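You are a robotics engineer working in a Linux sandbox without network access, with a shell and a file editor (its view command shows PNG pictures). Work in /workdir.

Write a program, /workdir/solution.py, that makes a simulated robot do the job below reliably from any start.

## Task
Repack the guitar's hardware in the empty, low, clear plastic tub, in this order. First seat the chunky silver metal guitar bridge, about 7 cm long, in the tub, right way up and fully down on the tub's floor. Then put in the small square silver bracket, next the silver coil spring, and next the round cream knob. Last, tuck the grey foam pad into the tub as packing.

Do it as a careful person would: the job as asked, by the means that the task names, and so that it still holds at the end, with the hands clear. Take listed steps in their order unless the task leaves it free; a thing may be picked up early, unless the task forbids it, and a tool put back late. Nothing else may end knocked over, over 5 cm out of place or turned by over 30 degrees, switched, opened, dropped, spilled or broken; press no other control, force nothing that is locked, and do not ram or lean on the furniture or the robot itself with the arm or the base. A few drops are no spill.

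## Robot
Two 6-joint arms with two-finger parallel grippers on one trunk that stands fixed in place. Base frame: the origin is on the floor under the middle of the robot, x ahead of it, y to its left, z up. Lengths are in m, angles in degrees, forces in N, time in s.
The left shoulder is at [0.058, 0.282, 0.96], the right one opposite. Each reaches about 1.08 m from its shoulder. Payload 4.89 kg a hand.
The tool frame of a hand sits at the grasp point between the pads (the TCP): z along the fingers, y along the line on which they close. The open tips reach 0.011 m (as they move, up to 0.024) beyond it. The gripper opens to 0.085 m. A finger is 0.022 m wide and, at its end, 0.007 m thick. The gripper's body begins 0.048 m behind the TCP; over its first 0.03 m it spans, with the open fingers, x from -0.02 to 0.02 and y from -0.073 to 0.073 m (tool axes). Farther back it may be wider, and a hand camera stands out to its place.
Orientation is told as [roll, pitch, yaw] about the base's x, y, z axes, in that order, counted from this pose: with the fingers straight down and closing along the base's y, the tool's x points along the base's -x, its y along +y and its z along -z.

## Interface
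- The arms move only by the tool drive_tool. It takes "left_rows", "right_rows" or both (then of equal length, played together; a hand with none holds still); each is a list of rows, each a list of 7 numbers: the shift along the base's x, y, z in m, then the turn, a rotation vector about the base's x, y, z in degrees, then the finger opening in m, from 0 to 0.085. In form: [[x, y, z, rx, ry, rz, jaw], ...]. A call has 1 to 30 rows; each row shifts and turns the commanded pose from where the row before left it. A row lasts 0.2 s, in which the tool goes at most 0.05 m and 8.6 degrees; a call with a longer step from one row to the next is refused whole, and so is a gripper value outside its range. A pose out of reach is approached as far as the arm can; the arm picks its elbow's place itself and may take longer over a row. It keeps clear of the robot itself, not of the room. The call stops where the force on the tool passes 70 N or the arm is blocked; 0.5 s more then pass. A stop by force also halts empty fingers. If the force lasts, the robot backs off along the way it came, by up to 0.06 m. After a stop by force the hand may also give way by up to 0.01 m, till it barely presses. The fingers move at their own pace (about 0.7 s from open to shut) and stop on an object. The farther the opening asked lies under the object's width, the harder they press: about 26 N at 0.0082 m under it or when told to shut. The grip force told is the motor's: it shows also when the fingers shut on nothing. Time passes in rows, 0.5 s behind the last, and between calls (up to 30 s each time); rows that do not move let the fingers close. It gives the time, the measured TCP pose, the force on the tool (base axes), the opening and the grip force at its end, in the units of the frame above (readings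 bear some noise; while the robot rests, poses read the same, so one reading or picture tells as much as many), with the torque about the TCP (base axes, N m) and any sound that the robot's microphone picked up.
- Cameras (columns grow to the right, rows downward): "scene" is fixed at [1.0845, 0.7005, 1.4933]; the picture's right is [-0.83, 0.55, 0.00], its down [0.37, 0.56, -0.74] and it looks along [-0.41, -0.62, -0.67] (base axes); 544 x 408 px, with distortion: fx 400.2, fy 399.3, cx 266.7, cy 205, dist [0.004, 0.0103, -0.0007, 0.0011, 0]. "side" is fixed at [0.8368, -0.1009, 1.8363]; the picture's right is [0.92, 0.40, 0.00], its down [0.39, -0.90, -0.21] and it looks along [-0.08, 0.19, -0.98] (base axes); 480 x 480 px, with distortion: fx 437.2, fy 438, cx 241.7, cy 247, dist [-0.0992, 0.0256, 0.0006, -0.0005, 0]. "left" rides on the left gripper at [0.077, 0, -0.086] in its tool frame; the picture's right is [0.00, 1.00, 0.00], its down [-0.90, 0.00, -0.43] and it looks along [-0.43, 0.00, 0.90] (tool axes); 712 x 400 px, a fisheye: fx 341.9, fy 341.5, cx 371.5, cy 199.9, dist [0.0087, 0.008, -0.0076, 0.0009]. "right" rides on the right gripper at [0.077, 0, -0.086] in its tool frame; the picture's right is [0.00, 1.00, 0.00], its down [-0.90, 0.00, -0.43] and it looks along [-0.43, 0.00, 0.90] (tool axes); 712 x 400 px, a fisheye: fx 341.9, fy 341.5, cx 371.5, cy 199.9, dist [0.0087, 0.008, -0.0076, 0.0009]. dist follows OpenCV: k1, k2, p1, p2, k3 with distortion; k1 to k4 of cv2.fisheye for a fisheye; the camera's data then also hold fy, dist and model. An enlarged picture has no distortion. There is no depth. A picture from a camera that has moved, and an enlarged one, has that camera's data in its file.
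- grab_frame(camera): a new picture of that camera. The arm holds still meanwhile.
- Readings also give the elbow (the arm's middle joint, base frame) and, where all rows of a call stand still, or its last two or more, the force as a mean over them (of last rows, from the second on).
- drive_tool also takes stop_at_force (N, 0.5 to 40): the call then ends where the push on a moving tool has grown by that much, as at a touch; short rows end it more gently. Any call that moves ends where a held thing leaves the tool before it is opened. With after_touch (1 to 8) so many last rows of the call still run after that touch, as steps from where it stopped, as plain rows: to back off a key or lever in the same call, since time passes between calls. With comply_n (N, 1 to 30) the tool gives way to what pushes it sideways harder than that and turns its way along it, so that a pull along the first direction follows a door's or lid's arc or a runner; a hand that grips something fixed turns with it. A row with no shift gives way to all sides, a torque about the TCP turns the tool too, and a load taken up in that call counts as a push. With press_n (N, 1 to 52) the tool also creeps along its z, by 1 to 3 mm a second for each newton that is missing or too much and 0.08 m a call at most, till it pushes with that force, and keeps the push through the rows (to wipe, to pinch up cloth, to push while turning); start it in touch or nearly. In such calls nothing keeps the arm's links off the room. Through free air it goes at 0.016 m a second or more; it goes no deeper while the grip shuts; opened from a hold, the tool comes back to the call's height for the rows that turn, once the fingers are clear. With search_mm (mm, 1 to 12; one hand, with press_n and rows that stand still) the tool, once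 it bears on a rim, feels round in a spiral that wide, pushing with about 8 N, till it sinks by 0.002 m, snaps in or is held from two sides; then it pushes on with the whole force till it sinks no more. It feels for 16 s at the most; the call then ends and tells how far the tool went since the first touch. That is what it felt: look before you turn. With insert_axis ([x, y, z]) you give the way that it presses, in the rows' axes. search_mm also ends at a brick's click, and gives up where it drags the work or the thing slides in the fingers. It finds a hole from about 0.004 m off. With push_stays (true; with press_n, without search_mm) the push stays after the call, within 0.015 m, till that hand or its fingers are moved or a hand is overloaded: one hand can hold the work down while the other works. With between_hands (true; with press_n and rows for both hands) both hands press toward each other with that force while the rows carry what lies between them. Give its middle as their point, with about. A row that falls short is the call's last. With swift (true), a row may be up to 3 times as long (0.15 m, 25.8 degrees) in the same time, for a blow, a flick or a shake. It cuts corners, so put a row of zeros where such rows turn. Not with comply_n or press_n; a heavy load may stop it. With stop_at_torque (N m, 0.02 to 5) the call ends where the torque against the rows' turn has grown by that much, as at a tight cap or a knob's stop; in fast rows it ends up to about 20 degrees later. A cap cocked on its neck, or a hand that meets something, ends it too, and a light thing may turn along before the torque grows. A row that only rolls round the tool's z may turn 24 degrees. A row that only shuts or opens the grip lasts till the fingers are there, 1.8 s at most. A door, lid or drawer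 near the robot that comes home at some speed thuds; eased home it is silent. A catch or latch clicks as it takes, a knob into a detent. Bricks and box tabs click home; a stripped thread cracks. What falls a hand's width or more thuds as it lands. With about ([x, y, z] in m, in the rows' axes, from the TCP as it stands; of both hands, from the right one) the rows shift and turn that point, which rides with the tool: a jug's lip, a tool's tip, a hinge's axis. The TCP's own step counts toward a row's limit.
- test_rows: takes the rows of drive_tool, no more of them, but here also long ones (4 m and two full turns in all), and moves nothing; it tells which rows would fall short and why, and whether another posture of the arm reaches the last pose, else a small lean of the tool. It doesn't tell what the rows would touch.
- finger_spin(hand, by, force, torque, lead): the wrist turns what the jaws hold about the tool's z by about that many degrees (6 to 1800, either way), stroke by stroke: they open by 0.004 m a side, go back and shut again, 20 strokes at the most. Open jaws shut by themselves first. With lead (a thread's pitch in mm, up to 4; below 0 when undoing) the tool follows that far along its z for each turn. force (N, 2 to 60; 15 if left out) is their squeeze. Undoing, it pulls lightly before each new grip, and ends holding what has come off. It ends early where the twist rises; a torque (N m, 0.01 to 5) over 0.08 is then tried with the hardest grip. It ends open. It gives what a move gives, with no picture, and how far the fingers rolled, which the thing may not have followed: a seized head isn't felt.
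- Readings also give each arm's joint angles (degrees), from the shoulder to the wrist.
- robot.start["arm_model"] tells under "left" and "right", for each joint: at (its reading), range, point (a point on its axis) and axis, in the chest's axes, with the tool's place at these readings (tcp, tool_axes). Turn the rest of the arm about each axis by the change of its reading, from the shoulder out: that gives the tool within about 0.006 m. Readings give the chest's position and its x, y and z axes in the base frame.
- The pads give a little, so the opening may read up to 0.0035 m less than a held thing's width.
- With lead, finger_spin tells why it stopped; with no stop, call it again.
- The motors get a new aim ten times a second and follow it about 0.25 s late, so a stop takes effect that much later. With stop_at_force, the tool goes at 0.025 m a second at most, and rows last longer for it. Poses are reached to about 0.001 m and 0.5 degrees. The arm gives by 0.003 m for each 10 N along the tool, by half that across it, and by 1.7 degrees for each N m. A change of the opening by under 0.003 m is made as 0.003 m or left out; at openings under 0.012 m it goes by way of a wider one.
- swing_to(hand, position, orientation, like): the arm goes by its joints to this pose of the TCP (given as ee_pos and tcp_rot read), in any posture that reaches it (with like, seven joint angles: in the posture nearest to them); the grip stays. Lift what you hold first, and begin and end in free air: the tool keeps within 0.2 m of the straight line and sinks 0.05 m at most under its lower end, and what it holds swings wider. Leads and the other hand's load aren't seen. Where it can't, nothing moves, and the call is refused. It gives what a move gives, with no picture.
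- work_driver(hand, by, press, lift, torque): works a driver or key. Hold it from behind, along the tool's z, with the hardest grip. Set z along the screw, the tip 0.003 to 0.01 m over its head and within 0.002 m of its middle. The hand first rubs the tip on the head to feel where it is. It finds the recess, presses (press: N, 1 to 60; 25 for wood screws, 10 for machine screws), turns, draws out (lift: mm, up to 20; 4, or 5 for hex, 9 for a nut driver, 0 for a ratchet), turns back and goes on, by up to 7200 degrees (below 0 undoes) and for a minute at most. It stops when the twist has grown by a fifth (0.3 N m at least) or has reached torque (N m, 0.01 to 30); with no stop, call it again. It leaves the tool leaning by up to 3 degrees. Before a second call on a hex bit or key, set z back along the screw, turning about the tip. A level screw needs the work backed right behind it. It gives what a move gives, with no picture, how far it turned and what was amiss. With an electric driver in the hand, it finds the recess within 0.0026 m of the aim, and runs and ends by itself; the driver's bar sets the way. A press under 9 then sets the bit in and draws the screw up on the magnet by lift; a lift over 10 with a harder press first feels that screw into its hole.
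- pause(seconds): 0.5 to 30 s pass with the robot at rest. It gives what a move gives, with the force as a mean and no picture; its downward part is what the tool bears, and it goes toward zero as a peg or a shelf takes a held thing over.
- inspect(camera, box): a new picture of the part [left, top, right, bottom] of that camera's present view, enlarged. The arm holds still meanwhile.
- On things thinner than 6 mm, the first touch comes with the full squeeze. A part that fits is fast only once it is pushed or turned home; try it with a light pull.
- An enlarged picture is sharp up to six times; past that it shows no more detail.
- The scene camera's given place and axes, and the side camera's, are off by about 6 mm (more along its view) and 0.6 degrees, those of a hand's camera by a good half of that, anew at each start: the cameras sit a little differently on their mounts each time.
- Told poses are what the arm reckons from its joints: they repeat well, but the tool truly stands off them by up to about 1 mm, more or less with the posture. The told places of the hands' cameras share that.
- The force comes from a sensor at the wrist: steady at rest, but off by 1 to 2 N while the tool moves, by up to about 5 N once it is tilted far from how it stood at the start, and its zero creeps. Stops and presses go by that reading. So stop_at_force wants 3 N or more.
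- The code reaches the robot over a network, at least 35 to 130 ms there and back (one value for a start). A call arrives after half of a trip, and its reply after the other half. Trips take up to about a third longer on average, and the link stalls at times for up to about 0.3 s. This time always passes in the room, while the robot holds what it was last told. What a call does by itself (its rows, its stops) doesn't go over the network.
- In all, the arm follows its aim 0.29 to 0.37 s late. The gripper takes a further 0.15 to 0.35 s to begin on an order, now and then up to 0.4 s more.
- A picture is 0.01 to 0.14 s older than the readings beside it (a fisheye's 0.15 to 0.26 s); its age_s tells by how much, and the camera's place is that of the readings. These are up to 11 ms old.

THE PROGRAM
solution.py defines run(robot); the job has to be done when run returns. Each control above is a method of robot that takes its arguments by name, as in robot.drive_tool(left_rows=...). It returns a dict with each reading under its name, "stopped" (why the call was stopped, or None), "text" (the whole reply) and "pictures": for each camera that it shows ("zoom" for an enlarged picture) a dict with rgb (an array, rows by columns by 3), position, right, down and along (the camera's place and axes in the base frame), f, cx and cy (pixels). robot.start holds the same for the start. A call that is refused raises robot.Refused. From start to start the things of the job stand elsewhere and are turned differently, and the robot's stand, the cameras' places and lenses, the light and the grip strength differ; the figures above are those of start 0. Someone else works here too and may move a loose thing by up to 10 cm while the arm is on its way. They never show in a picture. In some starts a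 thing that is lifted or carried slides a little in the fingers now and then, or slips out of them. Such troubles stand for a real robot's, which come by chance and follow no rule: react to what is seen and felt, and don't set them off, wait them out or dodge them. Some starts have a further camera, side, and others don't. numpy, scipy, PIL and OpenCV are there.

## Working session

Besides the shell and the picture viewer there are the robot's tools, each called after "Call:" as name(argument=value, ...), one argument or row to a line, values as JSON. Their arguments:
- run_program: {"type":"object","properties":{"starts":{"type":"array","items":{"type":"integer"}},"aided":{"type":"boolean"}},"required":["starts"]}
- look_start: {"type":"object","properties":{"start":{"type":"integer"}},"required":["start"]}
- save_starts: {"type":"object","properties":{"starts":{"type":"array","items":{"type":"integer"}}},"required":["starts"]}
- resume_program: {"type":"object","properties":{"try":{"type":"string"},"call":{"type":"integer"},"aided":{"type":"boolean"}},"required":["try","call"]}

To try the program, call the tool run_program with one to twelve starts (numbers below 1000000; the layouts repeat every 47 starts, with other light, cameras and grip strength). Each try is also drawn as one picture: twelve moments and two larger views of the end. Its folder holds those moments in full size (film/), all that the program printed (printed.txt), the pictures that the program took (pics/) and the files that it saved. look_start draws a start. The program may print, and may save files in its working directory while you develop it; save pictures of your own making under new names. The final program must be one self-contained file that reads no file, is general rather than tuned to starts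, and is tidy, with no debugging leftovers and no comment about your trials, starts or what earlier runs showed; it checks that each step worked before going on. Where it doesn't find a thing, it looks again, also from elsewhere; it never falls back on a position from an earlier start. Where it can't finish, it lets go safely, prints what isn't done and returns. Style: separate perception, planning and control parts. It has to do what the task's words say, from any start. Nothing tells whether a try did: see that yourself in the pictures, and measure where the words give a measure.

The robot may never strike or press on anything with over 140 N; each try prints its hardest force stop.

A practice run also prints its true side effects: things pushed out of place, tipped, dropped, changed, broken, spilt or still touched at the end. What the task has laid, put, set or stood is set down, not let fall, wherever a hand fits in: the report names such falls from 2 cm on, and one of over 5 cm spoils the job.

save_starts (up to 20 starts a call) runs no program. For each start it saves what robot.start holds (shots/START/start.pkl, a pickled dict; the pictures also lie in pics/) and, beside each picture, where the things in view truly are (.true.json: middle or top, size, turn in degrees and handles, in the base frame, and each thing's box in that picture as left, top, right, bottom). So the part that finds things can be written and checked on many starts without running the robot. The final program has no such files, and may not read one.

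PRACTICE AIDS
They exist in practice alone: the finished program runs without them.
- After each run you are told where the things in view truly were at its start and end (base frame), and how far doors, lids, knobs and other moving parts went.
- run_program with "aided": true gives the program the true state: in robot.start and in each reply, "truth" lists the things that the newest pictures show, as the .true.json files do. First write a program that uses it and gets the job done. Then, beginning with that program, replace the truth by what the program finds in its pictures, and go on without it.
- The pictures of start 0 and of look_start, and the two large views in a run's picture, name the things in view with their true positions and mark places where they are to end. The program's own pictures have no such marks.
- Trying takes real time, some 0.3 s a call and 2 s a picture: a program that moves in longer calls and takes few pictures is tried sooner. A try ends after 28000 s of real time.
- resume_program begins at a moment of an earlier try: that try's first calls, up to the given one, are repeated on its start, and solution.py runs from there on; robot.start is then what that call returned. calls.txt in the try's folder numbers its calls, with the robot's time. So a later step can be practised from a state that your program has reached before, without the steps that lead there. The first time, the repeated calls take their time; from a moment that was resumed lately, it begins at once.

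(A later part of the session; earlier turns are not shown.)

```bash
cd /workdir; cat src/20_see.py
```

```text
# ======================================================================================
# Perception
# ======================================================================================

FAINT = 0.04   # a change of log brightness per pixel below which an edge hardly counts


def unit(vectors):
    return vectors / np.maximum(np.linalg.norm(vectors, axis=-1, keepdims=True), 1e-12)


def sample(image, pixels):
    """The image's values at pixels given as rows by columns by 2; zero outside it."""
    return cv2.remap(image, np.clip(pixels, -9, 9999).astype(np.float32), None, cv2.INTER_LINEAR)


class View:
    """A picture with its camera, whose x points to the right, y down and z along its view."""

    def __init__(self, rgb, pose, lens, clear=None):
        self.rgb, self.pose, self.lens = rgb.astype(np.float32), pose, lens
        self.clear = np.ones(rgb.shape[:2], np.float32) if clear is None else clear

    @classmethod
    def of(cls, picture, mount=np.eye(4)):
        pose = shift(*picture["position"])
        pose[:3, :3] = Rotation.from_matrix(np.array([picture["right"], picture["down"], picture["along"]]).T).as_matrix()
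        return cls(picture["rgb"], pose @ mount, picture)

    @property
    def place(self):
        return self.pose[:3, 3]

    def project(self, points):
        x, y, z = np.moveaxis((points - self.place) @ self.pose[:3, :3], -1, 0)
        x, y = x / np.maximum(z, 1e-3), y / np.maximum(z, 1e-3)
        r2, k = np.maximum(x * x + y * y, 1e-12), self.lens.get("dist")
        if self.lens.get("model") == "fisheye":
            angle = np.arctan(np.sqrt(r2))
            gain = angle * np.polyval([*k[::-1], 1], angle ** 2) / np.sqrt(r2)
            x, y = x * gain, y * gain
        elif k is not None:
            gain = np.polyval([k[4], k[1], k[0], 1], np.minimum(r2, 1.5))
            x, y = x * gain + 2 * k[2] * x * y + k[3] * (r2 + 2 * x * x), y * gain + 2 * k[3] * x * y + k[2] * (r2 + 2 * y * y)
        return np.stack([self.lens["f"] * x + self.lens["cx"], self.lens.get("fy", self.lens["f"]) * y + self.lens["cy"]], -1)

    def pixel_size(self, point):
        """The length that one pixel covers at a point."""
        return (point - self.place) @ self.pose[:3, 2] / self.lens["f"] if "model" not in self.lens \
            else np.linalg.norm(point - self.place) / self.lens["f"]

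    def shows(self, points):
        return sample(self.clear, self.project(points)[None])[0] > 0.99

    def hide(self, points):
        """Leaves out what lies behind the hull of the points."""
        hull = cv2.convexHull(np.rint(np.clip(self.project(points), -5000, 5000)).astype(np.int32))
        cv2.fillConvexPoly(self.clear, hull, 0)

    def redrawn(self, middle, half, cell, axes):
        """The surroundings of a point as the camera would see them if it were turned to these axes."""
        nx, ny = np.broadcast_to(np.ceil(np.divide(half, cell)).astype(int), 2)
        grid = np.stack(np.meshgrid(np.arange(-nx, nx + 1), np.arange(-ny, ny + 1)), -1)
        pixels = self.project(middle + cell * grid @ axes[:3, :2].T)
        smooth = cv2.GaussianBlur(self.rgb, None, max(0.35 * cell / self.pixel_size(middle), 0.1))
        x, y, z = (middle - self.place) @ axes[:3, :3] / cell
        return View(sample(smooth, pixels), shift(*self.place) @ axes, {"f": z, "cx": nx - x, "cy": ny - y}, sample(self.clear, pixels))

    def from_above(self, middle, half, cell):
        return self.redrawn(middle, half, cell, turn("x", 180))

    def facing(self, middle, half, cell):
        x, y, z = middle - self.place
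        return self.redrawn(middle, half, cell, turn("z", np.degrees(np.arctan2(y, x))) @ turn("y", np.degrees(np.arctan2(np.hypot(x, y), z))))

    @cached_property
    def slopes(self):
        """The gradient of the log brightness."""
        shade = cv2.GaussianBlur(np.log(self.rgb.mean(-1) + 10), None, 0.7)
        slopes = np.dstack([cv2.Sobel(shade, cv2.CV_32F, *order, scale=1 / 8) for order in ((1, 0), (0, 1))])
        return slopes * (cv2.erode(self.clear, np.ones((5, 5))) > 0.99)[..., None]

    @cached_property
    def edges(self):
        """The gradient, at about unit length wherever there is a clear edge."""
        return self.slopes / np.sqrt(np.sum(self.slopes ** 2, -1, keepdims=True) + FAINT ** 2)


class Outline:
    """The edges by which a shape is known: lines, each with its bright side on its left as one looks at it.

    A line with a radius stands for the right-hand side of a round rod along it.
    """

    def __init__(self, *lines):
        lines = [line if isinstance(line, tuple) else (line, 0.0) for line in lines]
        self.points = np.vstack([(line[1:] + line[:-1]) / 2 for line, _ in lines])
        self.tangents = np.vstack([unit(np.diff(line, axis=0)) for line, _ in lines])
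        self.radii = np.concatenate([np.full(len(line) - 1, radius) for line, radius in lines])

    def filtered(self, view):
        """The view in which the edges show best."""
        return view

    def trace(self, view, pose):
        """Where the edges lie in a view, and the directions toward their bright sides."""
        points, tangents = move_points(pose, self.points), self.tangents @ np.swapaxes(pose[..., :3, :3], -1, -2)
        points = points - self.radii[:, None] * unit(np.cross(view.place - points, tangents))
        pixels = view.project(points)
        along = unit(view.project(points + 0.1 * MM * tangents) - pixels)
        return pixels, along[..., ::-1] * [1, -1]

    def best_of(self, view, poses):
        """The one of the poses at which the outline best follows the picture's edges."""
        pixels, normals = self.trace(view, poses)
        return poses[np.sum(sample(view.edges, pixels) * normals, (1, 2)).argmax()]

    def probe(self, view, pose, reach):
        """For each point: how far off, in pixels, the best edge within reach lies, and how clear it is."""
        pixels, normals = self.trace(view, pose)
        steps = np.arange(-np.ceil(reach) - 1, np.ceil(reach) + 1.1, 0.5)
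        found = sample(view.slopes, pixels[:, None] + steps[:, None] * normals[:, None])
        slope = np.sum(found * normals[:, None], -1)
        clarity = np.maximum(slope, 0) ** 3 / (np.sum(found ** 2, -1) + FAINT ** 2) ** 1.5
        before, here, after = slope[:, :-2], slope[:, 1:-1], slope[:, 2:]
        merit = ((here > before) & (here >= after)) * clarity[:, 1:-1] * np.exp(-0.5 * (steps[1:-1] / reach) ** 2)
        rows, best = np.arange(len(pixels)), merit.argmax(1)
        between = (after - before)[rows, best] / np.maximum(2 * (2 * here - before - after)[rows, best], 1e-6)
        return steps[best + 1] + 0.5 * np.clip(between, -0.5, 0.5), np.where(merit.any(1), clarity[rows, best + 1], 0)

    def fit(self, view, pose, free, reaches=(4, 3, 2, 1.5)):
        """Moves the pose until the outline lies on the picture's edges.

        The rows of free are the ways in which it may move: a shift and a rotation vector, in its own frame.
        """
        for reach in reaches:
            pixels, normals = self.trace(view, pose)
            offsets, clarity = self.probe(view, pose, reach)
            effects = np.stack([np.sum((self.trace(view, pose @ nudge(way[:3], way[3:]))[0] - pixels) * normals, -1)
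                                for way in free], -1)
            amounts = np.zeros(len(free))
            for spread in (reach, reach / 2, reach / 3, reach / 3):
                weighted = effects.T * clarity / (1 + ((effects @ amounts - offsets) / spread) ** 2)
                amounts = np.linalg.solve(weighted @ effects + 0.05 * np.eye(len(free)), weighted @ offsets)
            way = amounts @ free
            pose = pose @ nudge(way[:3], way[3:])
        return pose

    def score(self, view, pose, reach=1.5):
        """How much of the outline shows as an edge, from 0 to 1; what is hidden counts little."""
        offsets, clarity = self.probe(view, pose, reach)
        clear = sample(view.clear, self.trace(view, pose)[0][None])[0] > 0.99
        return np.sum(clarity * (np.abs(offsets) < reach)) / (clear.sum() + 0.15 * (~clear).sum())

    def search(self, view, pose, yaws, count):
        """The best places for the outline in a view from above: (pose, score) pairs, level with the given pose."""
        top = pose[:3, 3] + [0, 0, np.median(move_points(pose, self.points)[:, 2]) - pose[2, 3]]
        cell, origin = view.pixel_size(top), view.project(top)
        traces = [self.trace(view, shift(*pose[:3, 3]) @ turn("z", yaw) @ shift(*-pose[:3, 3]) @ pose) for yaw in yaws]
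        half = int(max(np.abs(pixels - origin).max() for pixels, _ in traces)) + 2
        edges = cv2.copyMakeBorder(view.edges, half, half, half, half, cv2.BORDER_CONSTANT)
        scores = []
        for pixels, normals in traces:
            stencil = np.zeros((2 * half + 1, 2 * half + 1, 2), np.float32)
            np.add.at(stencil, tuple(np.rint(pixels - origin + half).astype(int).T[::-1]), normals / len(normals))
            scores.append(cv2.matchTemplate(edges, stencil, cv2.TM_CCORR))
        best, which = np.max(scores, 0), np.argmax(scores, 0)
        rows, columns = np.nonzero(best == ndimage.maximum_filter(best, max(half // 2, 3)))
        hits = []
        for i in np.argsort(-best[rows, columns])[:count]:
            place = pose[:3, 3] + [cell * (columns[i] - origin[0]), cell * (origin[1] - rows[i]), 0]
            hits.append((shift(*place) @ turn("z", yaws[which[rows[i], columns[i]]]) @ shift(*-pose[:3, 3]) @ pose,
                         best[rows[i], columns[i]]))
        return hits


class CreamSilhouette(Outline):
    """The border of a cream body of convex parts against the bench, from whatever side it is seen."""

    def __init__(self, parts):
        self.parts, self.points = parts, np.vstack(parts)

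    def filtered(self, view):
        _, green, blue = np.moveaxis(cv2.GaussianBlur(view.rgb, None, 0.6) + 10, -1, 0)
        return View((green * (green / blue) ** 4)[..., None], view.pose, view.lens, view.clear)

    def trace(self, view, pose):
        """Where rays from the body's middle last leave its picture, and the directions back into it."""
        rays = circle(0, 0, 0, 1, 0.133)[:-1, :2]
        middle, cosines = view.project(move_points(pose, self.points.mean(0)))[..., None, :], rays @ rays.T
        ranges = normals = 0
        for part in self.parts:
            limits = np.max((view.project(move_points(pose, part)) - middle) @ rays.T, -2)[..., None, :] / cosines
            entries, exits = np.where(cosines < 0, limits, -np.inf), np.where(cosines > 0, limits, np.inf)
            farther = exits.min(-1) > np.maximum(entries.max(-1), ranges)
            ranges = np.where(farther, exits.min(-1), ranges)
            normals = np.where(farther[..., None], -rays[exits.argmin(-1)], normals)
        return middle + ranges[..., None] * rays, normals


WAYS = np.diag([MM, MM, MM, 1, 1, 1])
SLIDING, SHIFTING, LEVEL = WAYS[[0, 1, 5]], WAYS[:3], WAYS[[0, 1, 2, 5]]


def finger_outline(opening):
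    """The dark pads and their lighter side faces, as the hand's camera sees them."""
    pieces = [[(-11, 0.4, 34), (-11, 0.4, 3)], [(-8, 0.4, -0.4), (8, 0.4, -0.4)], [(11, 1.7, 2), (11, 1.7, 35)],
              [(11, 7, 35), (11, 7, 10)], [(11, 2, 37.4), (11, 6.5, 37.4)]]
    lines = [polyline([(x, opening / 2 / MM + y, tip_reach(opening) / MM - s) for x, y, s in piece], 1) * MM for piece in pieces]
    return Outline(*lines, *(line[::-1] * [1, -1, 1] for line in lines))


def calibrate_mount(picture, tool, opening):
    """How a hand's camera truly sits against its told place, from where its picture shows the fingers."""
    view, outline = View.of(picture), finger_outline(opening)
    offsets = np.array(list(product(range(-9, 10), range(-9, 10), range(-14, 15, 2)))) * MM @ view.pose[:3, :3].T
    seen = outline.fit(view, outline.best_of(view, shift(*offsets.T) @ tool), SHIFTING)
    if outline.score(view, seen) < 0.55:
        return np.eye(4)
    return np.linalg.inv(view.pose) @ tool @ np.linalg.inv(seen) @ view.pose


def bridge_outline(roll):
    """The bridge's plate and its string holes from the side that faces up, or else its lip and its block."""
    x, y, z, top = SIZE["bridge"][0] / 2, SIZE["bridge"][1] / 2, PLATE_TOP + 0.5 * MM, SIZE["bridge"][2] - 0.5 * MM
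    holes = [circle(10.75 * MM * i, -9 * MM, 0, 1.75 * MM, MM) for i in np.arange(-2.5, 3)]
    if roll == UPTURNED:
        lines = [rounded_rectangle(2 * x, 2 * y, MM, BLOCK[2], 4 * MM)[::-1], *holes]
    elif roll == ON_ITS_SIDE:
        lip = [(-35.6, 17, 22), (35.6, 17, 22), (35.6, 17, 11.2), (-35.6, 17, 11.2), (-35.6, 17, 22)]
        block = [(32.4, 13, 6), (32.4, 13, 0), (-32.4, 13, 0), (-32.4, 13, 6)]
        lines = [polyline(face, 1.5) * MM for face in (lip, block)]
    else:  # lying on its lip, the upper edge that stands out is that of the plate's underside
        edge = BLOCK[2] if roll else z
        sides = [[(-x, y - 5 * MM, z), (-x, -y, z)], [(-x, -y, edge), (x, -y, edge)],
                 [(x, -y, z), (x, y - 5 * MM, z)], [(x, y, top), (-x, y, top)]]
        lines = [polyline(side, 1.5 * MM) for side in sides] + [hole[::-1] + [0, 0, z] for hole in holes]
    return Outline(*(move_points(rolled("bridge", roll), line) for line in lines))


def outline_of(thing):
    """The edges of a thing as it lies, seen from above."""
    name, (length, width, height) = thing.name, thing.size
    if name == "tub":
        outer = rounded_rectangle(105.9 * MM, 92.4 * MM, 19.9 * MM, 47.5 * MM, 2 * MM)
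        inner = rounded_rectangle(98.9 * MM, 85.3 * MM, 17.6 * MM, 47.5 * MM, 2 * MM)
        return Outline((outer, 0.8 * MM), (inner[::-1], 0.5 * MM))
    if name == "bridge":
        return bridge_outline(thing.roll)
    if name == "bracket":
        return Outline(rounded_rectangle(length, width, 2.7 * MM, height, MM), circle(0, 0, height, 3.5 * MM, 0.7 * MM)[::-1])
    if name == "knob" and thing.roll:
        return CreamSilhouette([move_points(rolled(name, thing.roll), part) for part in knob_parts()])
    if name == "knob":
        return Outline(circle(0, 0, height, 12.1 * MM, 1.2 * MM), circle(0, 0, height, 8.7 * MM, 1.2 * MM)[::-1],
                       circle(0, 0, height - MM, 4.35 * MM, 1.2 * MM), circle(0, 0, height - MM, 2.7 * MM, 1.2 * MM)[::-1])
    if name == "spring":
        axis = polyline([(-length / 2, 0, height / 2), (length / 2, 0, height / 2)], 1.2 * MM)
        end = polyline([(length / 2, -2 * MM, height / 2), (length / 2, 2 * MM, height / 2)], 0.8 * MM)
        return Outline((axis, 3.3 * MM), (axis[::-1], 3.3 * MM), (end, MM), (end * [-1, -1, 1], MM))
    return Outline(rounded_rectangle(length, width, 1.7 * MM, height, 1.5 * MM))


# For each thing: the size of a pixel at which it is best measured, and the score from which a fit is believed.
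DETAIL = {"tub": 0.6 * MM, "bridge": 0.5 * MM, "bracket": 0.4 * MM, "spring": 1.0 * MM, "knob": 0.4 * MM, "pad": 0.9 * MM}
SURE = {"tub": 0.5, "bridge": 0.6, "bracket": 0.7, "spring": 0.55, "knob": 0.6, "pad": 0.6}
CERTAIN = 0.8   # a score at which no better fit is looked for


def spot(view, thing, half, count):
    """Rough places, best first, where a view may show the thing, within a rectangle round its present pose."""
    outline = outline_of(thing)
    top = thing.place + [0, 0, np.median(outline.points[:, 2])]
    cell = max(2 * DETAIL[thing.name], 0.75 * view.pixel_size(top))
    above = outline.filtered(view.from_above(top, np.add(half, 0.6 * thing.size[0]), cell))
    steps = max(int(np.radians(thing.symmetry) * thing.size[0] / (4 * cell)), 1)
    yaws = np.linspace(-0.5, 0.5, steps, endpoint=False) * thing.symmetry
    return [replace(thing, pose=pose, score=score) for pose, score in outline.search(above, thing.pose, yaws, count)]


def shows_coils(view, spring):
    """Whether the brightness along a spring's back rises and falls mainly at the pitch of its coils."""
    x, y = np.meshgrid(np.linspace(-16, 16, 160), (-1.5, 0, 1.5))
    pixels = view.project(move_points(spring.pose, np.stack([x, y, 0 * x + 6], -1) * MM))
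    shade = np.log(sample(view.rgb, pixels).mean(-1) + 10)
    waves = np.abs(np.fft.rfft((shade - shade.mean(1, keepdims=True)) * np.hanning(160))).mean(0) / 40
    return waves[18:25].max() > max(0.02, 0.6 * waves[4:16].max())


def has_its_colour(view, thing):
    """Whether, against the bench round it, the knob is cream or the pad a bluish grey."""
    own = move_points(thing.pose, circle(0, 0, thing.size[2] if thing.name == "pad" else 10 * MM, 6 * MM, MM))
    ring = move_points(thing.pose, circle(0, 0, 0, 0.7 * thing.size[0] + 12 * MM, 5 * MM))
    colours = [np.log(sample(view.rgb, view.project(points)[None])[0][view.shows(points)] + 10) for points in (own, ring)]
    if not all(map(len, colours)):
        return False
    red, green, blue = np.subtract(*(np.median(colour, 0) for colour in colours))
    if thing.name == "knob":
        return 0.03 < green - blue < 0.3 and abs(red - green) < 0.08
    return green < 0.85 and -0.01 < blue - red < 0.18 and abs(green - (red + blue) / 2) < 0.05


def measure(view, thing, free=SLIDING):
    """The thing moved to where its outline fits the view, with the fit's score."""
    outline, pixel = outline_of(thing), view.pixel_size(thing.middle)
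    by_colour = isinstance(outline, CreamSilhouette)
    cell = max(DETAIL[thing.name] * (1.6 if by_colour else 1), 0.75 * pixel)
    free = free if thing.symmetry else free[free[:, 5] == 0]
    close = outline.filtered(view.facing(thing.middle, 0.75 * thing.size[0] + 8 * MM, cell))
    pose = outline.fit(close, thing.pose, free)
    hops = np.array(list(product(range(-6, 7), repeat=2))) * 1.3 * cell
    pose = outline.fit(close, outline.best_of(close, pose @ shift(*hops.T)), free, reaches=(2.5, 2, 1.5))
    thing = replace(thing, pose=pose, score=outline.score(close, pose))
    if thing.name == "spring" and pixel < 0.3 * MM and not shows_coils(view, thing) \
            or (by_colour or thing.name == "pad") and not has_its_colour(view, thing):
        thing.score /= 2
    elif by_colour or abs(thing.roll) == ON_ITS_SIDE:  # plain outlines, which other things half fit too
        thing.score *= 0.85
    return thing


def recognise(view, guesses, half, free=SLIDING):
    """The best fit within a distance of any of the guesses."""
    return max((measure(view, hit, free) for guess in guesses for hit in spot(view, guess, half, 3)), key=lambda fit: fit.score)


WORK_MIDDLE, WORK_HALF = np.array([0.88, 0.0, BENCH_Z]), np.array([0.26, 0.62])


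class BareBench:
    """Where a view shows the bench's top with nothing on it."""

    CELL = 2.5 * MM

    def __init__(self, view):
        self.above = view.from_above(WORK_MIDDLE, WORK_HALF + 0.05, self.CELL)
        shade = cv2.GaussianBlur(np.log(self.above.rgb + 10), None, 1.2)
        tint = shade - shade.mean(-1, keepdims=True)
        core = self._disc(WORK_MIDDLE, (0.08, 0.35)) & (self.above.clear > 0.99)
        plain = np.linalg.norm(tint - np.median(tint[core], 0), axis=-1) < 0.07 if core.any() else core
        plain &= (np.linalg.norm(self.above.slopes, axis=-1) < 0.045) & (self.above.clear > 0.99)
        patches, _ = ndimage.label(ndimage.binary_opening(plain, iterations=2))
        self.mask = (patches > 0) & (patches == np.bincount(patches[core & (patches > 0)], minlength=1).argmax())
        if self.mask.any():  # whatever looks like bench beyond its front edge is not
            self.mask[:, :int(np.median(self.mask.argmax(1)[self.mask.any(1)]))] = False

    def _disc(self, middle, half):
        rows, columns = np.indices(self.above.clear.shape)
        (column, row), (rx, ry) = self.above.project(middle), np.broadcast_to(half, 2) / self.CELL
        return np.hypot((columns - column) / rx, (rows - row) / ry) < 1

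    def share_round(self, thing, radius):
        """How much of the bench is bare within a radius of a thing's place."""
        disc = self._disc(np.append(thing.place[:2], BENCH_Z), radius)
        return self.mask[disc].sum() / max(disc.sum(), 1)

    def clear_away(self, thing):
        self.mask |= self._disc(np.append(thing.place[:2], BENCH_Z), 0.6 * thing.size[0] + thing.size[2] / 2 + 10 * MM)

    def room_at(self, x, y):
        """The distance from each point to the nearest that is not bare."""
        room = (ndimage.distance_transform_edt(self.mask) * self.CELL).astype(np.float32)
        return sample(room, self.above.project(np.stack([x, y, 0 * x + BENCH_Z], -1))[None])[0]


def hide_gripper(view, tool, opening):
    points = gripper_points(opening)
    _, y, z = points.T
    knuckle = tip_reach(opening) - 38 * MM
    for side, (low, high) in product((1, -1), ((knuckle, 1), (-0.075, knuckle + 4 * MM))):
        view.hide(move_points(tool, points[(side * y >= 0) & (z > low) & (z < high)]))


def hide_thing(view, thing):
    view.hide(move_points(thing.pose, np.array(list(product((-0.55, 0.55), (-0.55, 0.55), (0, 1)))) * thing.size))


def unseen(name):
    return Thing(name, shift(*WORK_MIDDLE), SIZE[name], score=0)


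def on_bench(thing):
    """The thing lying level on the bench under its present place."""
    return replace(thing, pose=shift(*thing.place[:2], BENCH_Z) @ turn("z", yaw_of(thing.pose)))


def ways_to_lie(thing):
    """The thing on the bench, first as usual and then in the other ways in which it can come to rest."""
    length, width, height = SIZE[thing.name]
    others = {"bridge": [{"roll": roll} for roll in (UPTURNED, ON_ITS_SIDE, -ON_ITS_SIDE)],
              "knob": [{"roll": ON_ITS_FLANGE}, {"roll": ON_ITS_RIM, "size": (length, 18 * MM, width)}],
              "pad": [{"size": (length, height, width)}, {"size": (width, height, length)}]}
    usual = Thing(thing.name, on_bench(thing).pose, SIZE[thing.name])
    return [usual] + [replace(usual, **way) for way in others.get(thing.name, [])]


def bridge_in_tub(view, bridge, tub):
    """The bridge as a view shows it in the tub, with its true height and tilt, or None."""
    guesses = [replace(way, pose=tub.pose @ shift(z=TUB_FLOOR)) for way in ways_to_lie(bridge)]
    guesses += [replace(guesses[0], pose=guesses[0].pose @ shift(z=8 * MM) @ turn("y", pitch)) for pitch in (-14, 14)]
    found = recognise(view, guesses, 0.03, WAYS)
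    return found if found.score > SURE["bridge"] and is_in_tub(found.middle, tub) else None


def is_seen_through(tub, view, thing):
    """Whether the line of sight to a thing runs through the part of the tub where things lie."""
    sight = view.place - thing.middle
    return any(is_in_tub(thing.middle + sight / sight[2] * height, tub) for height in (0.01, 0.02, 0.03))


def is_seated(bridge):
    return not bridge.roll and tilt_of(bridge.pose) < 3 and bridge.place[2] < BENCH_Z + TUB_FLOOR + 3.5 * MM


def offset_in(views, things):
    """By how much the views, on the whole, show the things beside their known places."""
    offsets = [hit.place - thing.place for view in views for thing in things if view.shows(thing.middle[None])[0]
               for hit in spot(view, thing, 0.045, 1) if hit.score > SURE[thing.name] + 0.05]
    return np.median(offsets, 0) if offsets else np.zeros(3)


def count_at(thing, sightings, distance=0.02):
    """How many of the sightings are of this thing, at about this place."""
    return sum(seen.name == thing.name and np.linalg.norm(seen.place - thing.place) < distance for seen in sightings)


class Eyes:
    """All looking. Fixed cameras find things; a hand's camera measures them."""

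    def __init__(self, robot):
        self.robot, start = robot, robot.start
        self.pictures = dict(start["pictures"])
        self.fixed = [camera for camera in ("side", "scene") if camera in self.pictures]
        self.mounts = {camera: np.eye(4) for camera in self.fixed}
        self.in_tool = {}
        self.free = None   # the part of the bench that was bare at first, or held only the job's things
        self.misses = []   # things that a close look did not find where they were thought to be
        self.fumbles = []  # things that it did find, but the fingers did not
        for hand in SIDE:
            tool = tool_in(start, hand)
            self.mounts[hand] = calibrate_mount(self.pictures[hand], tool, start[hand + "_grip_width"])
            self.in_tool[hand] = np.linalg.inv(tool) @ View.of(self.pictures[hand]).pose

    def _view(self, camera, picture, arm=None):
        view = View.of(picture, self.mounts[camera])
        if arm:
            hide_gripper(view, arm.pose, arm.width)
        return view

    def whole(self, camera, arm=None):
        self.pictures[camera] = self.robot.grab_frame(camera=camera)["pictures"][camera]
        return self._view(camera, self.pictures[camera], arm)

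    def enlarged(self, camera, middle, radius, arm=None):
        """A view of the surroundings of a point, or None if they are out of the camera's sight."""
        view = self._view(camera, self.pictures[camera])
        if arm:
            view.pose = arm.pose @ self.in_tool[camera] @ self.mounts[camera]
        pixel, reach = view.project(middle), radius / view.pixel_size(middle)
        box = np.clip([pixel - reach, pixel + reach], 0, np.subtract(view.clear.shape[::-1], 1)).astype(int)
        if (box[1] - box[0]).min() < max(0.7 * reach, 12):
            return None
        return self._view(camera, self.robot.inspect(camera=camera, box=box.ravel().tolist())["pictures"]["zoom"], arm)

    def _credit(self, thing):
        """A fit's score, less at places that something else takes up or that the fingers have left empty."""
        taken = self.free and thing.name != "tub" and self.free.share_round(thing, 12 * MM) < 0.4
        return thing.score * (0.8 if taken else 1) * 0.95 ** count_at(thing, self.fumbles)

    def _promise(self, thing):
        """How worthwhile a closer look is: less where the thing has been sought in vain."""
        return self._credit(thing) * (0.8 if count_at(thing, self.misses) else 1)

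    def _search(self, camera, view, sought, known, arm=None):
        """Tries the likeliest places in a whole view, each in an enlarged picture."""
        name, bare = sought.name, BareBench(view)
        guesses = ways_to_lie(replace(sought, pose=shift(*WORK_MIDDLE) @ turn("z", yaw_of(sought.pose))))
        hits = [hit for guess in guesses for hit in spot(view, guess, WORK_HALF, 8)
                if all(np.linalg.norm(hit.place - other.place) > 0.3 * other.size[1] + 5 * MM for other in known)]
        alone = [min(0.5 + 3 * bare.share_round(hit, hit.size[0] / 2 + 15 * MM), 1) for hit in hits]
        likely, fits = [], []
        for hit, apart in sorted(zip(hits, alone), key=lambda pair: -self._promise(pair[0]) * pair[1]):
            if hit.score * apart > 0.65 * SURE[name] and (name != "spring" or apart > 0.8) and not count_at(hit, likely, 0.01):
                likely.append(hit)
        for hit in likely[:3]:
            if zoom := self.enlarged(camera, hit.middle, hit.size[0] / 2 + 0.04, arm):
                fits.append(recognise(zoom, ways_to_lie(hit), 0.015))
                if self._credit(fits[-1]) > CERTAIN:
                    break
        return max((fit for fit in fits if self._credit(fit) > SURE[name]), key=self._credit, default=None)

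    def survey(self):
        """The things that the first fixed camera shows; the hands' cameras then set all fixed ones right."""
        views = {camera: self._view(camera, picture) for camera, picture in self.pictures.items()}
        things = []
        for name in ("tub", "bridge", "knob", "bracket", "pad", "spring"):
            things += filter(None, [self._search(self.fixed[0], views[self.fixed[0]], unseen(name), things)])
        offset = offset_in([views[hand] for hand in SIDE], things)
        things = [replace(thing, pose=shift(*offset) @ thing.pose) for thing in things]
        for camera in self.fixed:
            self.mounts[camera] = shift(*-offset_in([views[camera]], things) @ views[camera].pose[:3, :3])
        self.free = BareBench(self._view(self.fixed[0], self.pictures[self.fixed[0]]))
        for thing in things:
            self.free.clear_away(thing)
        return {name: unseen(name) for name in SIZE} | {thing.name: thing for thing in things}

    def scan(self, camera, sought, known, arm=None):
        """Looks for a thing all over the bench with one camera."""
        return self._search(camera, self.whole(camera, arm), sought, known, arm)

    def bare_bench(self):
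        return BareBench(self.whole(self.fixed[0]))

    def look_closely(self, arm, thing):
        """The thing measured from the hand, at its expected place or within a good hand's width, and that view."""
        guesses, free = ways_to_lie(thing), LEVEL if thing.name == "tub" else SLIDING
        for widely in (False, True):
            if widely:
                wide = self.whole(arm.hand, arm)
                guesses = ways_to_lie(max((hit for guess in guesses for hit in spot(wide, guess, 0.13, 4)), key=self._promise))
            view = self.enlarged(arm.hand, guesses[0].middle, thing.size[0] / 2 + 0.03, arm)
            if view and arm.held:
                hide_thing(view, arm.in_hand)
            found = view and recognise(view, guesses, 0.025, free)
            # The clear rim vanishes against anything bright, so less of it will do where the tub is expected.
            faint = found and widely and thing.name == "tub" and np.linalg.norm((found.place - thing.place)[:2]) < 0.02
            if found and self._credit(found) > SURE[thing.name] * (0.7 if faint else 1):
                return on_bench(found), view
        self.misses.append(thing)
        return None, None
```

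```bash
cd /workdir; grep -vE "^      #[0-9]* t[0-9]* ([lr] |inspect|grab)" runs/023_start152/trace.txt | cut -c1-180 | head -120; cat dev/spy.py
```

```text
  _search -> tub[ 938.6 -147.8  800. ] y-44 t0.0 s0.70 [err [-9.4  6.2  0. ] yaw 0.3 @1]
  _search -> bridge[ 792.5 -174.6  800. ] y53 t0.0 s0.98 [err [-9.5  4.4 -0.2] yaw 0.1 @2]
  _search -> knob[ 879.6 -243.7  800. ] y0 t0.0 s0.97 [err [-8.4  4.3  0.1] yaw 87.0 @3]
  _search -> bracket[757.8   5.4 800. ] y-2 t0.0 s0.97 [err [-11.2   6.4  -0.1] yaw -0.4 @4]
  _search -> pad[864.7 257.2 800. ] y-2 t0.0 s0.95 [err [-11.3   9.2   0. ] yaw -2.1 @5]
  _search -> spring[928.1  86.2 800. ] y-5 t0.0 s0.89 [err [-10.9   8.2   0. ] yaw -0.0 @6]
  survey -> 
    tub[ 948.7 -151.2  800. ] y-44 t0.0 s0.70 [err [0.7 2.8 0. ] yaw 0.3 @6]
    bridge[ 802.5 -177.9  800. ] y53 t0.0 s0.98 [err [ 0.5  1.1 -0.2] yaw 0.1 @6]
    bracket[767.9   2.1 800. ] y-2 t0.0 s0.97 [err [-1.1  3.1 -0.1] yaw -0.4 @6]
    spring[938.2  82.9 800. ] y-5 t0.0 s0.89 [err [-0.8  4.9  0. ] yaw -0.0 @6]
    knob[ 889.7 -247.   800. ] y0 t0.0 s0.97 [err [1.7 1.  0.1] yaw 87.0 @6]
    pad[874.8 253.8 800. ] y-2 t0.0 s0.95 [err [-1.2  5.8  0. ] yaw -2.1 @6]
pack(bridge)
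take(Pick(right bridge[ 802.5 -177.9  800. ] y53 t0.0 s0.98 [err [ 0.5  1.1 -0.2] yaw 0.1 @6] w34 lean15 c2))
  look_closely -> (bridge[ 801.4 -179.6  800. ] y53 t0.0 s0.97 [err [-0.6 -0.6 -0.2] yaw 0.0 @9], .)
  lower -> -0.0005
  close_on -> True
put_in(right, Drop(at [ 949. -151.  803.] y-44 fall0 c3))
bridge: the bridge slipped out
account_for(right)
examine(right, bridge[ 867.4 -167.1  859.3] y10 t5.0 s0.00 [err [15.3 13.  59. ] yaw 14.8 @17])
  look_closely -> (tub[936.2 -55.5 800. ] y-44 t0.0 s0.76 [err [-1.8 -0.5  0. ] yaw -0.1 @20], .)
  bridge_in_tub -> None
  look_closely -> (bridge[ 852.7 -179.1  800. ] y-5 t0.0 s0.97 [err [-0.3  0.9 -0.2] yaw 0.4 @21], .)
pack(bridge)
take(Pick(left bridge[ 852.7 -179.1  800. ] y-5 t0.0 s0.97 [err [-0.3  0.9 -0.2] yaw 0.4 @21] w34 lean25 c4))
  look_closely -> (bridge[ 851.7 -179.6  800. ] y-4 t0.0 s0.95 [err [-1.3  0.4 -0.2] yaw 0.6 @24], .)
  lower -> -0.0004
  close_on -> True
put_in(left, Drop(at [936. -55. 803.] y-44 fall2 c5))
  look_closely -> (tub[937.2 -53.6 800. ] y-44 t0.0 s0.83 [err [-0.8  1.4  0. ] yaw 0.1 @30], .)
set_down(left, Drop(at [937. -54. 803.] y-44 fall2 c5), 0.0050)
  lower -> -0.0006
  close_on -> False
  let_go -> True
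account_for(left)
examine(left, bridge[937.2 -53.6 803. ] y-44 t0.0 s0.00 [err [-1.8 -0.6 -1.2] yaw 0.1 @36])
  look_closely -> (tub[937.5 -53.3 800. ] y-44 t0.0 s0.78 [err [-1.5  1.7  0. ] yaw 0.0 @37], .)
  bridge_in_tub -> bridge[938.6 -52.4 803.3] y-44 t1.2 s0.92 [err [-0.4  0.4 -0.9] yaw 0.2 @37]
note_packed(bridge[938.6 -52.4 803.3] y-44 t1.2 s0.92 [err [-0.4  0.4 -0.9] yaw 0.2 @37])
pack(bracket)
take(Pick(left bracket[767.9   2.1 800. ] y-2 t0.0 s0.97 [err [-1.1  3.1 -0.1] yaw -0.4 @37] w21 lean20 c3))
  look_closely -> (bracket[767.9  -1.1 800. ] y-2 t0.0 s0.94 [err [-1.1 -0.1 -0.1] yaw 0.1 @39], .)
  lower -> -0.0008
  close_on -> True
put_in(left, Drop(at [914. -39. 816.] y-44 fall0 c2))
  look_closely -> (tub[937.2 -53.2 800. ] y-44 t0.0 s0.76 [err [-1.8  1.8  0. ] yaw -0.0 @47], .)
set_down(left, Drop(at [914. -39. 816.] y-44 fall0 c2), 0.0050)
  lower -> 0.0000
  close_on -> False
  let_go -> True
account_for(left)
examine(left, bracket[914.  -38.6 816.5] y-44 t0.0 s0.00 [err [-3.  -1.6  0.4] yaw 0.2 @52])
  look_closely -> (tub[937.6 -53.  800. ] y-44 t0.0 s0.77 [err [-1.4  2.   0. ] yaw 1.0 @53], .)
  look_closely -> (None, None)
note_packed(bracket[914.  -38.6 816.5] y-44 t0.0 s0.00 [err [-3.  -1.6  0.4] yaw 0.2 @56])
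pack(spring)
take(Pick(left spring[938.2  82.9 800. ] y-5 t0.0 s0.89 [err [-0.8  4.9  0. ] yaw -0.0 @56] w8 lean25 c4))
  look_closely -> (spring[938.  78. 800.] y-5 t0.0 s0.87 [err [-1.  0.  0.] yaw 0.3 @58], .)
  lower -> -0.0006
  close_on -> True
put_in(left, Drop(at [924. -67. 803.] y-36 fall17 c14))
  look_closely -> (tub[937.5 -53.8 800. ] y-44 t0.0 s0.75 [err [-1.5  1.2  0. ] yaw 0.9 @66], .)
set_down(left, Drop(at [924. -68. 803.] y-36 fall17 c15), 0.0050)
  lower -> -0.0001
  close_on -> False
  let_go -> True
account_for(left)
examine(left, spring[924.1 -67.9 803. ] y-36 t0.0 s0.00 [err [-0.9  4.1 -1. ] yaw 26.1 @71])
  look_closely -> (tub[937.3 -53.7 800. ] y-44 t0.0 s0.79 [err [-1.7  1.3  0. ] yaw 0.9 @72], .)
  look_closely -> (spring[928.  -76.9 800. ] y-60 t0.0 s0.76 [err [ 3.  -4.9 -4. ] yaw 1.9 @73], .)
note_packed(spring[924.1 -67.9 803. ] y-36 t0.0 s0.00 [err [-0.9  4.1 -1. ] yaw 26.1 @73])
pack(knob)
take(Pick(right knob[ 889.7 -247.   800. ] y0 t0.0 s0.97 [err [1.7 1.  0.1] yaw 87.0 @73] w24 lean30 c3))
  look_closely -> (knob[ 887.3 -247.3  800. ] y0 t0.0 s0.96 [err [-0.7  0.7  0.1] yaw 87.0 @76], .)
  lower -> -0.0003
  close_on -> True
put_in(right, Drop(at [915. -33. 816.] y-44 fall6 c4))
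  look_closely -> (tub[938.  -52.7 800. ] y-44 t0.0 s0.65 [err [-1.   2.3  0. ] yaw 0.6 @83], .)
set_down(right, Drop(at [916. -32. 816.] y-44 fall6 c5), 0.0050)
  lower -> 0.0004
  close_on -> False
  let_go -> True
account_for(right)
examine(right, knob[915.6 -31.6 816.5] y-44 t0.0 s0.00 [err [ 1.6 -1.6 -2.3] yaw 87.8 @89])
  look_closely -> (tub[936.8 -50.9 800. ] y-45 t0.0 s0.67 [err [-0.2  2.1  0. ] yaw 0.4 @90], .)
  look_closely -> (None, None)
note_packed(knob[915.6 -31.6 816.5] y-44 t0.0 s0.00 [err [ 1.6 -1.6 -2.3] yaw 87.8 @93])
pack(pad)
shove_tub(pad[874.8 253.8 800. ] y-2 t0.0 s0.95 [err [-1.2  5.8  0. ] yaw -2.1 @93])
  look_closely -> (tub[936.8 -51.1 800. ] y-45 t0.0 s0.88 [err [-0.2  1.9  0. ] yaw 0.4 @95], .)
  lower -> -0.0003
  look_closely -> (tub[962.1 -75.9 800. ] y-43 t0.0 s0.69 [err [-0.9  1.1  0. ] yaw -0.2 @104], .)
pack(pad)
shove_tub(pad[874.8 253.8 800. ] y-2 t0.0 s0.95 [err [-1.2  5.8  0. ] yaw -2.1 @104])
  look_closely -> (tub[961.9 -78.  800. ] y-43 t0.0 s0.82 [err [-1.1 -1.   0. ] yaw -0.1 @106], .)
  lower -> -0.0002
  look_closely -> (tub[944.4 -95.2 800. ] y-44 t0.0 s0.87 [err [-0.6 -0.2  0. ] yaw 0.0 @115], .)
pack(pad)
shove_tub(pad[874.8 253.8 800. ] y-2 t0.0 s0.95 [err [-1.2  5.8  0. ] yaw -2.1 @115])
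  look_closely -> (tub[944.5 -95.4 800. ] y-44 t0.0 s0.82 [err [-0.5 -0.4  0. ] yaw -0.1 @117], .)
  lower -> 0.0001
  look_closely -> (tub[ 925.8 -113.4  800. ] y-43 t0.0 s0.94 [err [-0.2 -0.4  0. ] yaw 0.6 @126], .)
pack(pad)
shove_tub(pad[874.8 253.8 800. ] y-2 t0.0 s0.95 [err [-1.2  5.8  0. ] yaw -2.1 @126])
  look_closely -> (tub[ 926.  -111.8  800. ] y-44 t0.0 s0.95 [err [-0.   1.2  0. ] yaw 0.5 @128], .)
  lower -> 0.0003
  look_closely -> (tub[ 939.4 -123.3  800. ] y-44 t0.0 s0.88 [err [-0.6  1.7  0. ] yaw 0.4 @137], .)
pack(pad)
take(Pick(left pad[874.8 253.8 800. ] y-2 t0.0 s0.95 [err [-1.2  5.8  0. ] yaw -2.1 @137] w39 lean40 c4))
  look_closely -> (pad[873.7 248.1 800. ] y-2 t0.0 s0.88 [err [-2.3  0.1  0. ] yaw -1.9 @140], .)
  lower -> 0.0007
  close_on -> True
put_in(left, Drop(at [ 947. -134.  816.] y-43 fall9 c5))
  look_closely -> (tub[ 938.8 -123.8  800. ] y-43 t0.0 s0.69 [err [-1.2  1.2  0. ] yaw 0.8 @147], .)
set_down(left, Drop(at [ 946. -134.  816.] y-43 fall7 c4), 0.0050)
  lower -> 0.0003
  close_on -> False
  let_go -> True


import pickle, contextlib, time, traceback
_NAMES={'clear hardware tub':'tub','guitar bridge':'bridge','jack bracket':'bracket','tremolo spring':'spring','control knob':'knob','grey foam cleaning pad':'pad'}
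class _Spy:
    def __init__(s,r):
        s.r,s.start,s.Refused,s.n,s.log,s.T,s.t=r,r.start,r.Refused,0,[],{},0; s.note(r.start); _Spy.me=s; s.log.append(dict(n=0,name='start',kw={},rep={k:v for k,v in r.start.items() if k!='pictures'}))
    def note(s,rep):
        s.t=rep.get('time',s.t)
        for t in rep.get('truth',[]):
            n=_NAMES.get(t['name'])
            if n and 'centre' in t: s.T[n]={**t,'n':s.n}
    def __getattr__(s,name):
        def call(**kw):
            s.n+=1; rep=getattr(s.r,name)(**kw); s.note(rep)
            s.log.append(dict(n=s.n,name=name,kw=kw,rep={k:v for k,v in rep.items() if k not in('pictures',)}))
            if name=='drive_tool':
                h='left' if 'left_rows' in kw else 'right'; R=np.array(kw[h+'_rows'])
                snd=[l for l in rep['text'].split('\n') if 'sound' in l.lower() or 'thud' in l.lower()]
                print(f"      #{s.n} t{s.t:.0f} {h[0]} {len(R)}r d{np.round(R[:,:3].sum(0)*1e3).astype(int)} j{R[-1,6]*1e3:.0f}{' F%g'%kw['stop_at_force'] if 'stop_at_force' in kw else ''} -> {np.round(np.array(rep[h+'_ee_pos'])*1e3,1)} w{rep[h+'_grip_width']*1e3:.1f} g{rep[h+'_finger_force']} f{rep[h+'_contact_force']} {rep['stopped'] or ''} {snd or ''}")
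            else: print(f"      #{s.n} t{s.t:.0f} {name} {kw}")
            return rep
        return call
def _s(o):
    if isinstance(o,Thing):
        t=_Spy.me.T.get(o.name); e=''
        if t: e=f" [err {np.round((o.middle-t['centre'])*1e3,1)} yaw {(yaw_of(o.pose)-t.get('yaw',0)+90)%180-90:.1f} @{t['n']}]"
        return f"{o.name}{np.round(o.place*1e3,1)} y{yaw_of(o.pose):.0f}{' ROLL%d'%o.roll if o.roll else ''} t{tilt_of(o.pose):.1f} s{o.score:.2f}{e}"
    if isinstance(o,Pick): return f"Pick({o.hand} {_s(o.thing)} w{o.grip.width*1e3:.0f} lean{180-tilt_of(o.tool):.0f} c{o.cost:.0f})"
    if isinstance(o,Drop): return f"Drop(at {np.round(o.rest[:3,3]*1e3)} y{yaw_of(o.rest):.0f} fall{o.fall*1e3:.0f} c{o.cost:.0f})"
    if isinstance(o,Arm): return o.hand
    if isinstance(o,tuple): return '('+', '.join(map(_s,o))+')'
    if isinstance(o,dict): return '\n    '+'\n    '.join(map(_s,o.values()))
    if isinstance(o,(str,bool,np.bool_)) or o is None: return str(o)
    if isinstance(o,float): return f'{o:.4f}'
    return '.'
def _trace(cls,name,before=True,after=False):
    f=cls[name] if isinstance(cls,dict) else getattr(cls,name)
    def g(*a,**k):
        args=', '.join(x for x in map(_s,a) if x!='.')
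        if before: print(f"{name}({args})")
        r=f(*a,**k)
        if after: print(f"  {name} -> {_s(r)}")
        return r
    if isinstance(cls,dict): cls[name]=g
    else: setattr(cls,name,g)
for _n in ('search','account_for','take','set_down','relay','put_aside','put_in','pack','note_packed','withdraw','tuck','make_room','shove_tub','examine'):
    if hasattr(Job,_n): _trace(Job,_n)
for _n in ('survey','look_closely','_search'): _trace(Eyes,_n,False,True)
for _n in ('lower','close_on','let_go','press'): _trace(Arm,_n,False,True)
for _n in ('bridge_in_tub',): _trace(globals(),_n,False,True)
_run = run
def run(robot):
    t=time.time(); spy=_Spy(robot)
    with open('trace.txt','w') as f, contextlib.redirect_stdout(f):
        try: _run(spy)
        except Exception: print(traceback.format_exc()); print('CRASH')
    pickle.dump(spy.log,open('log.pkl','wb'))
    L=open('trace.txt').read().split('\n')
    import collections; print(' | '.join(f'{k} x{c}' if c>1 else k for k,c in collections.Counter(l.replace('the ','')[:50] for l in L if l.split(':')[0] in ORDER or l.startswith(('All','Stopped','CRASH'))).items()),f'real {time.time()-t:.0f} sim {spy.t:.0f}')
```

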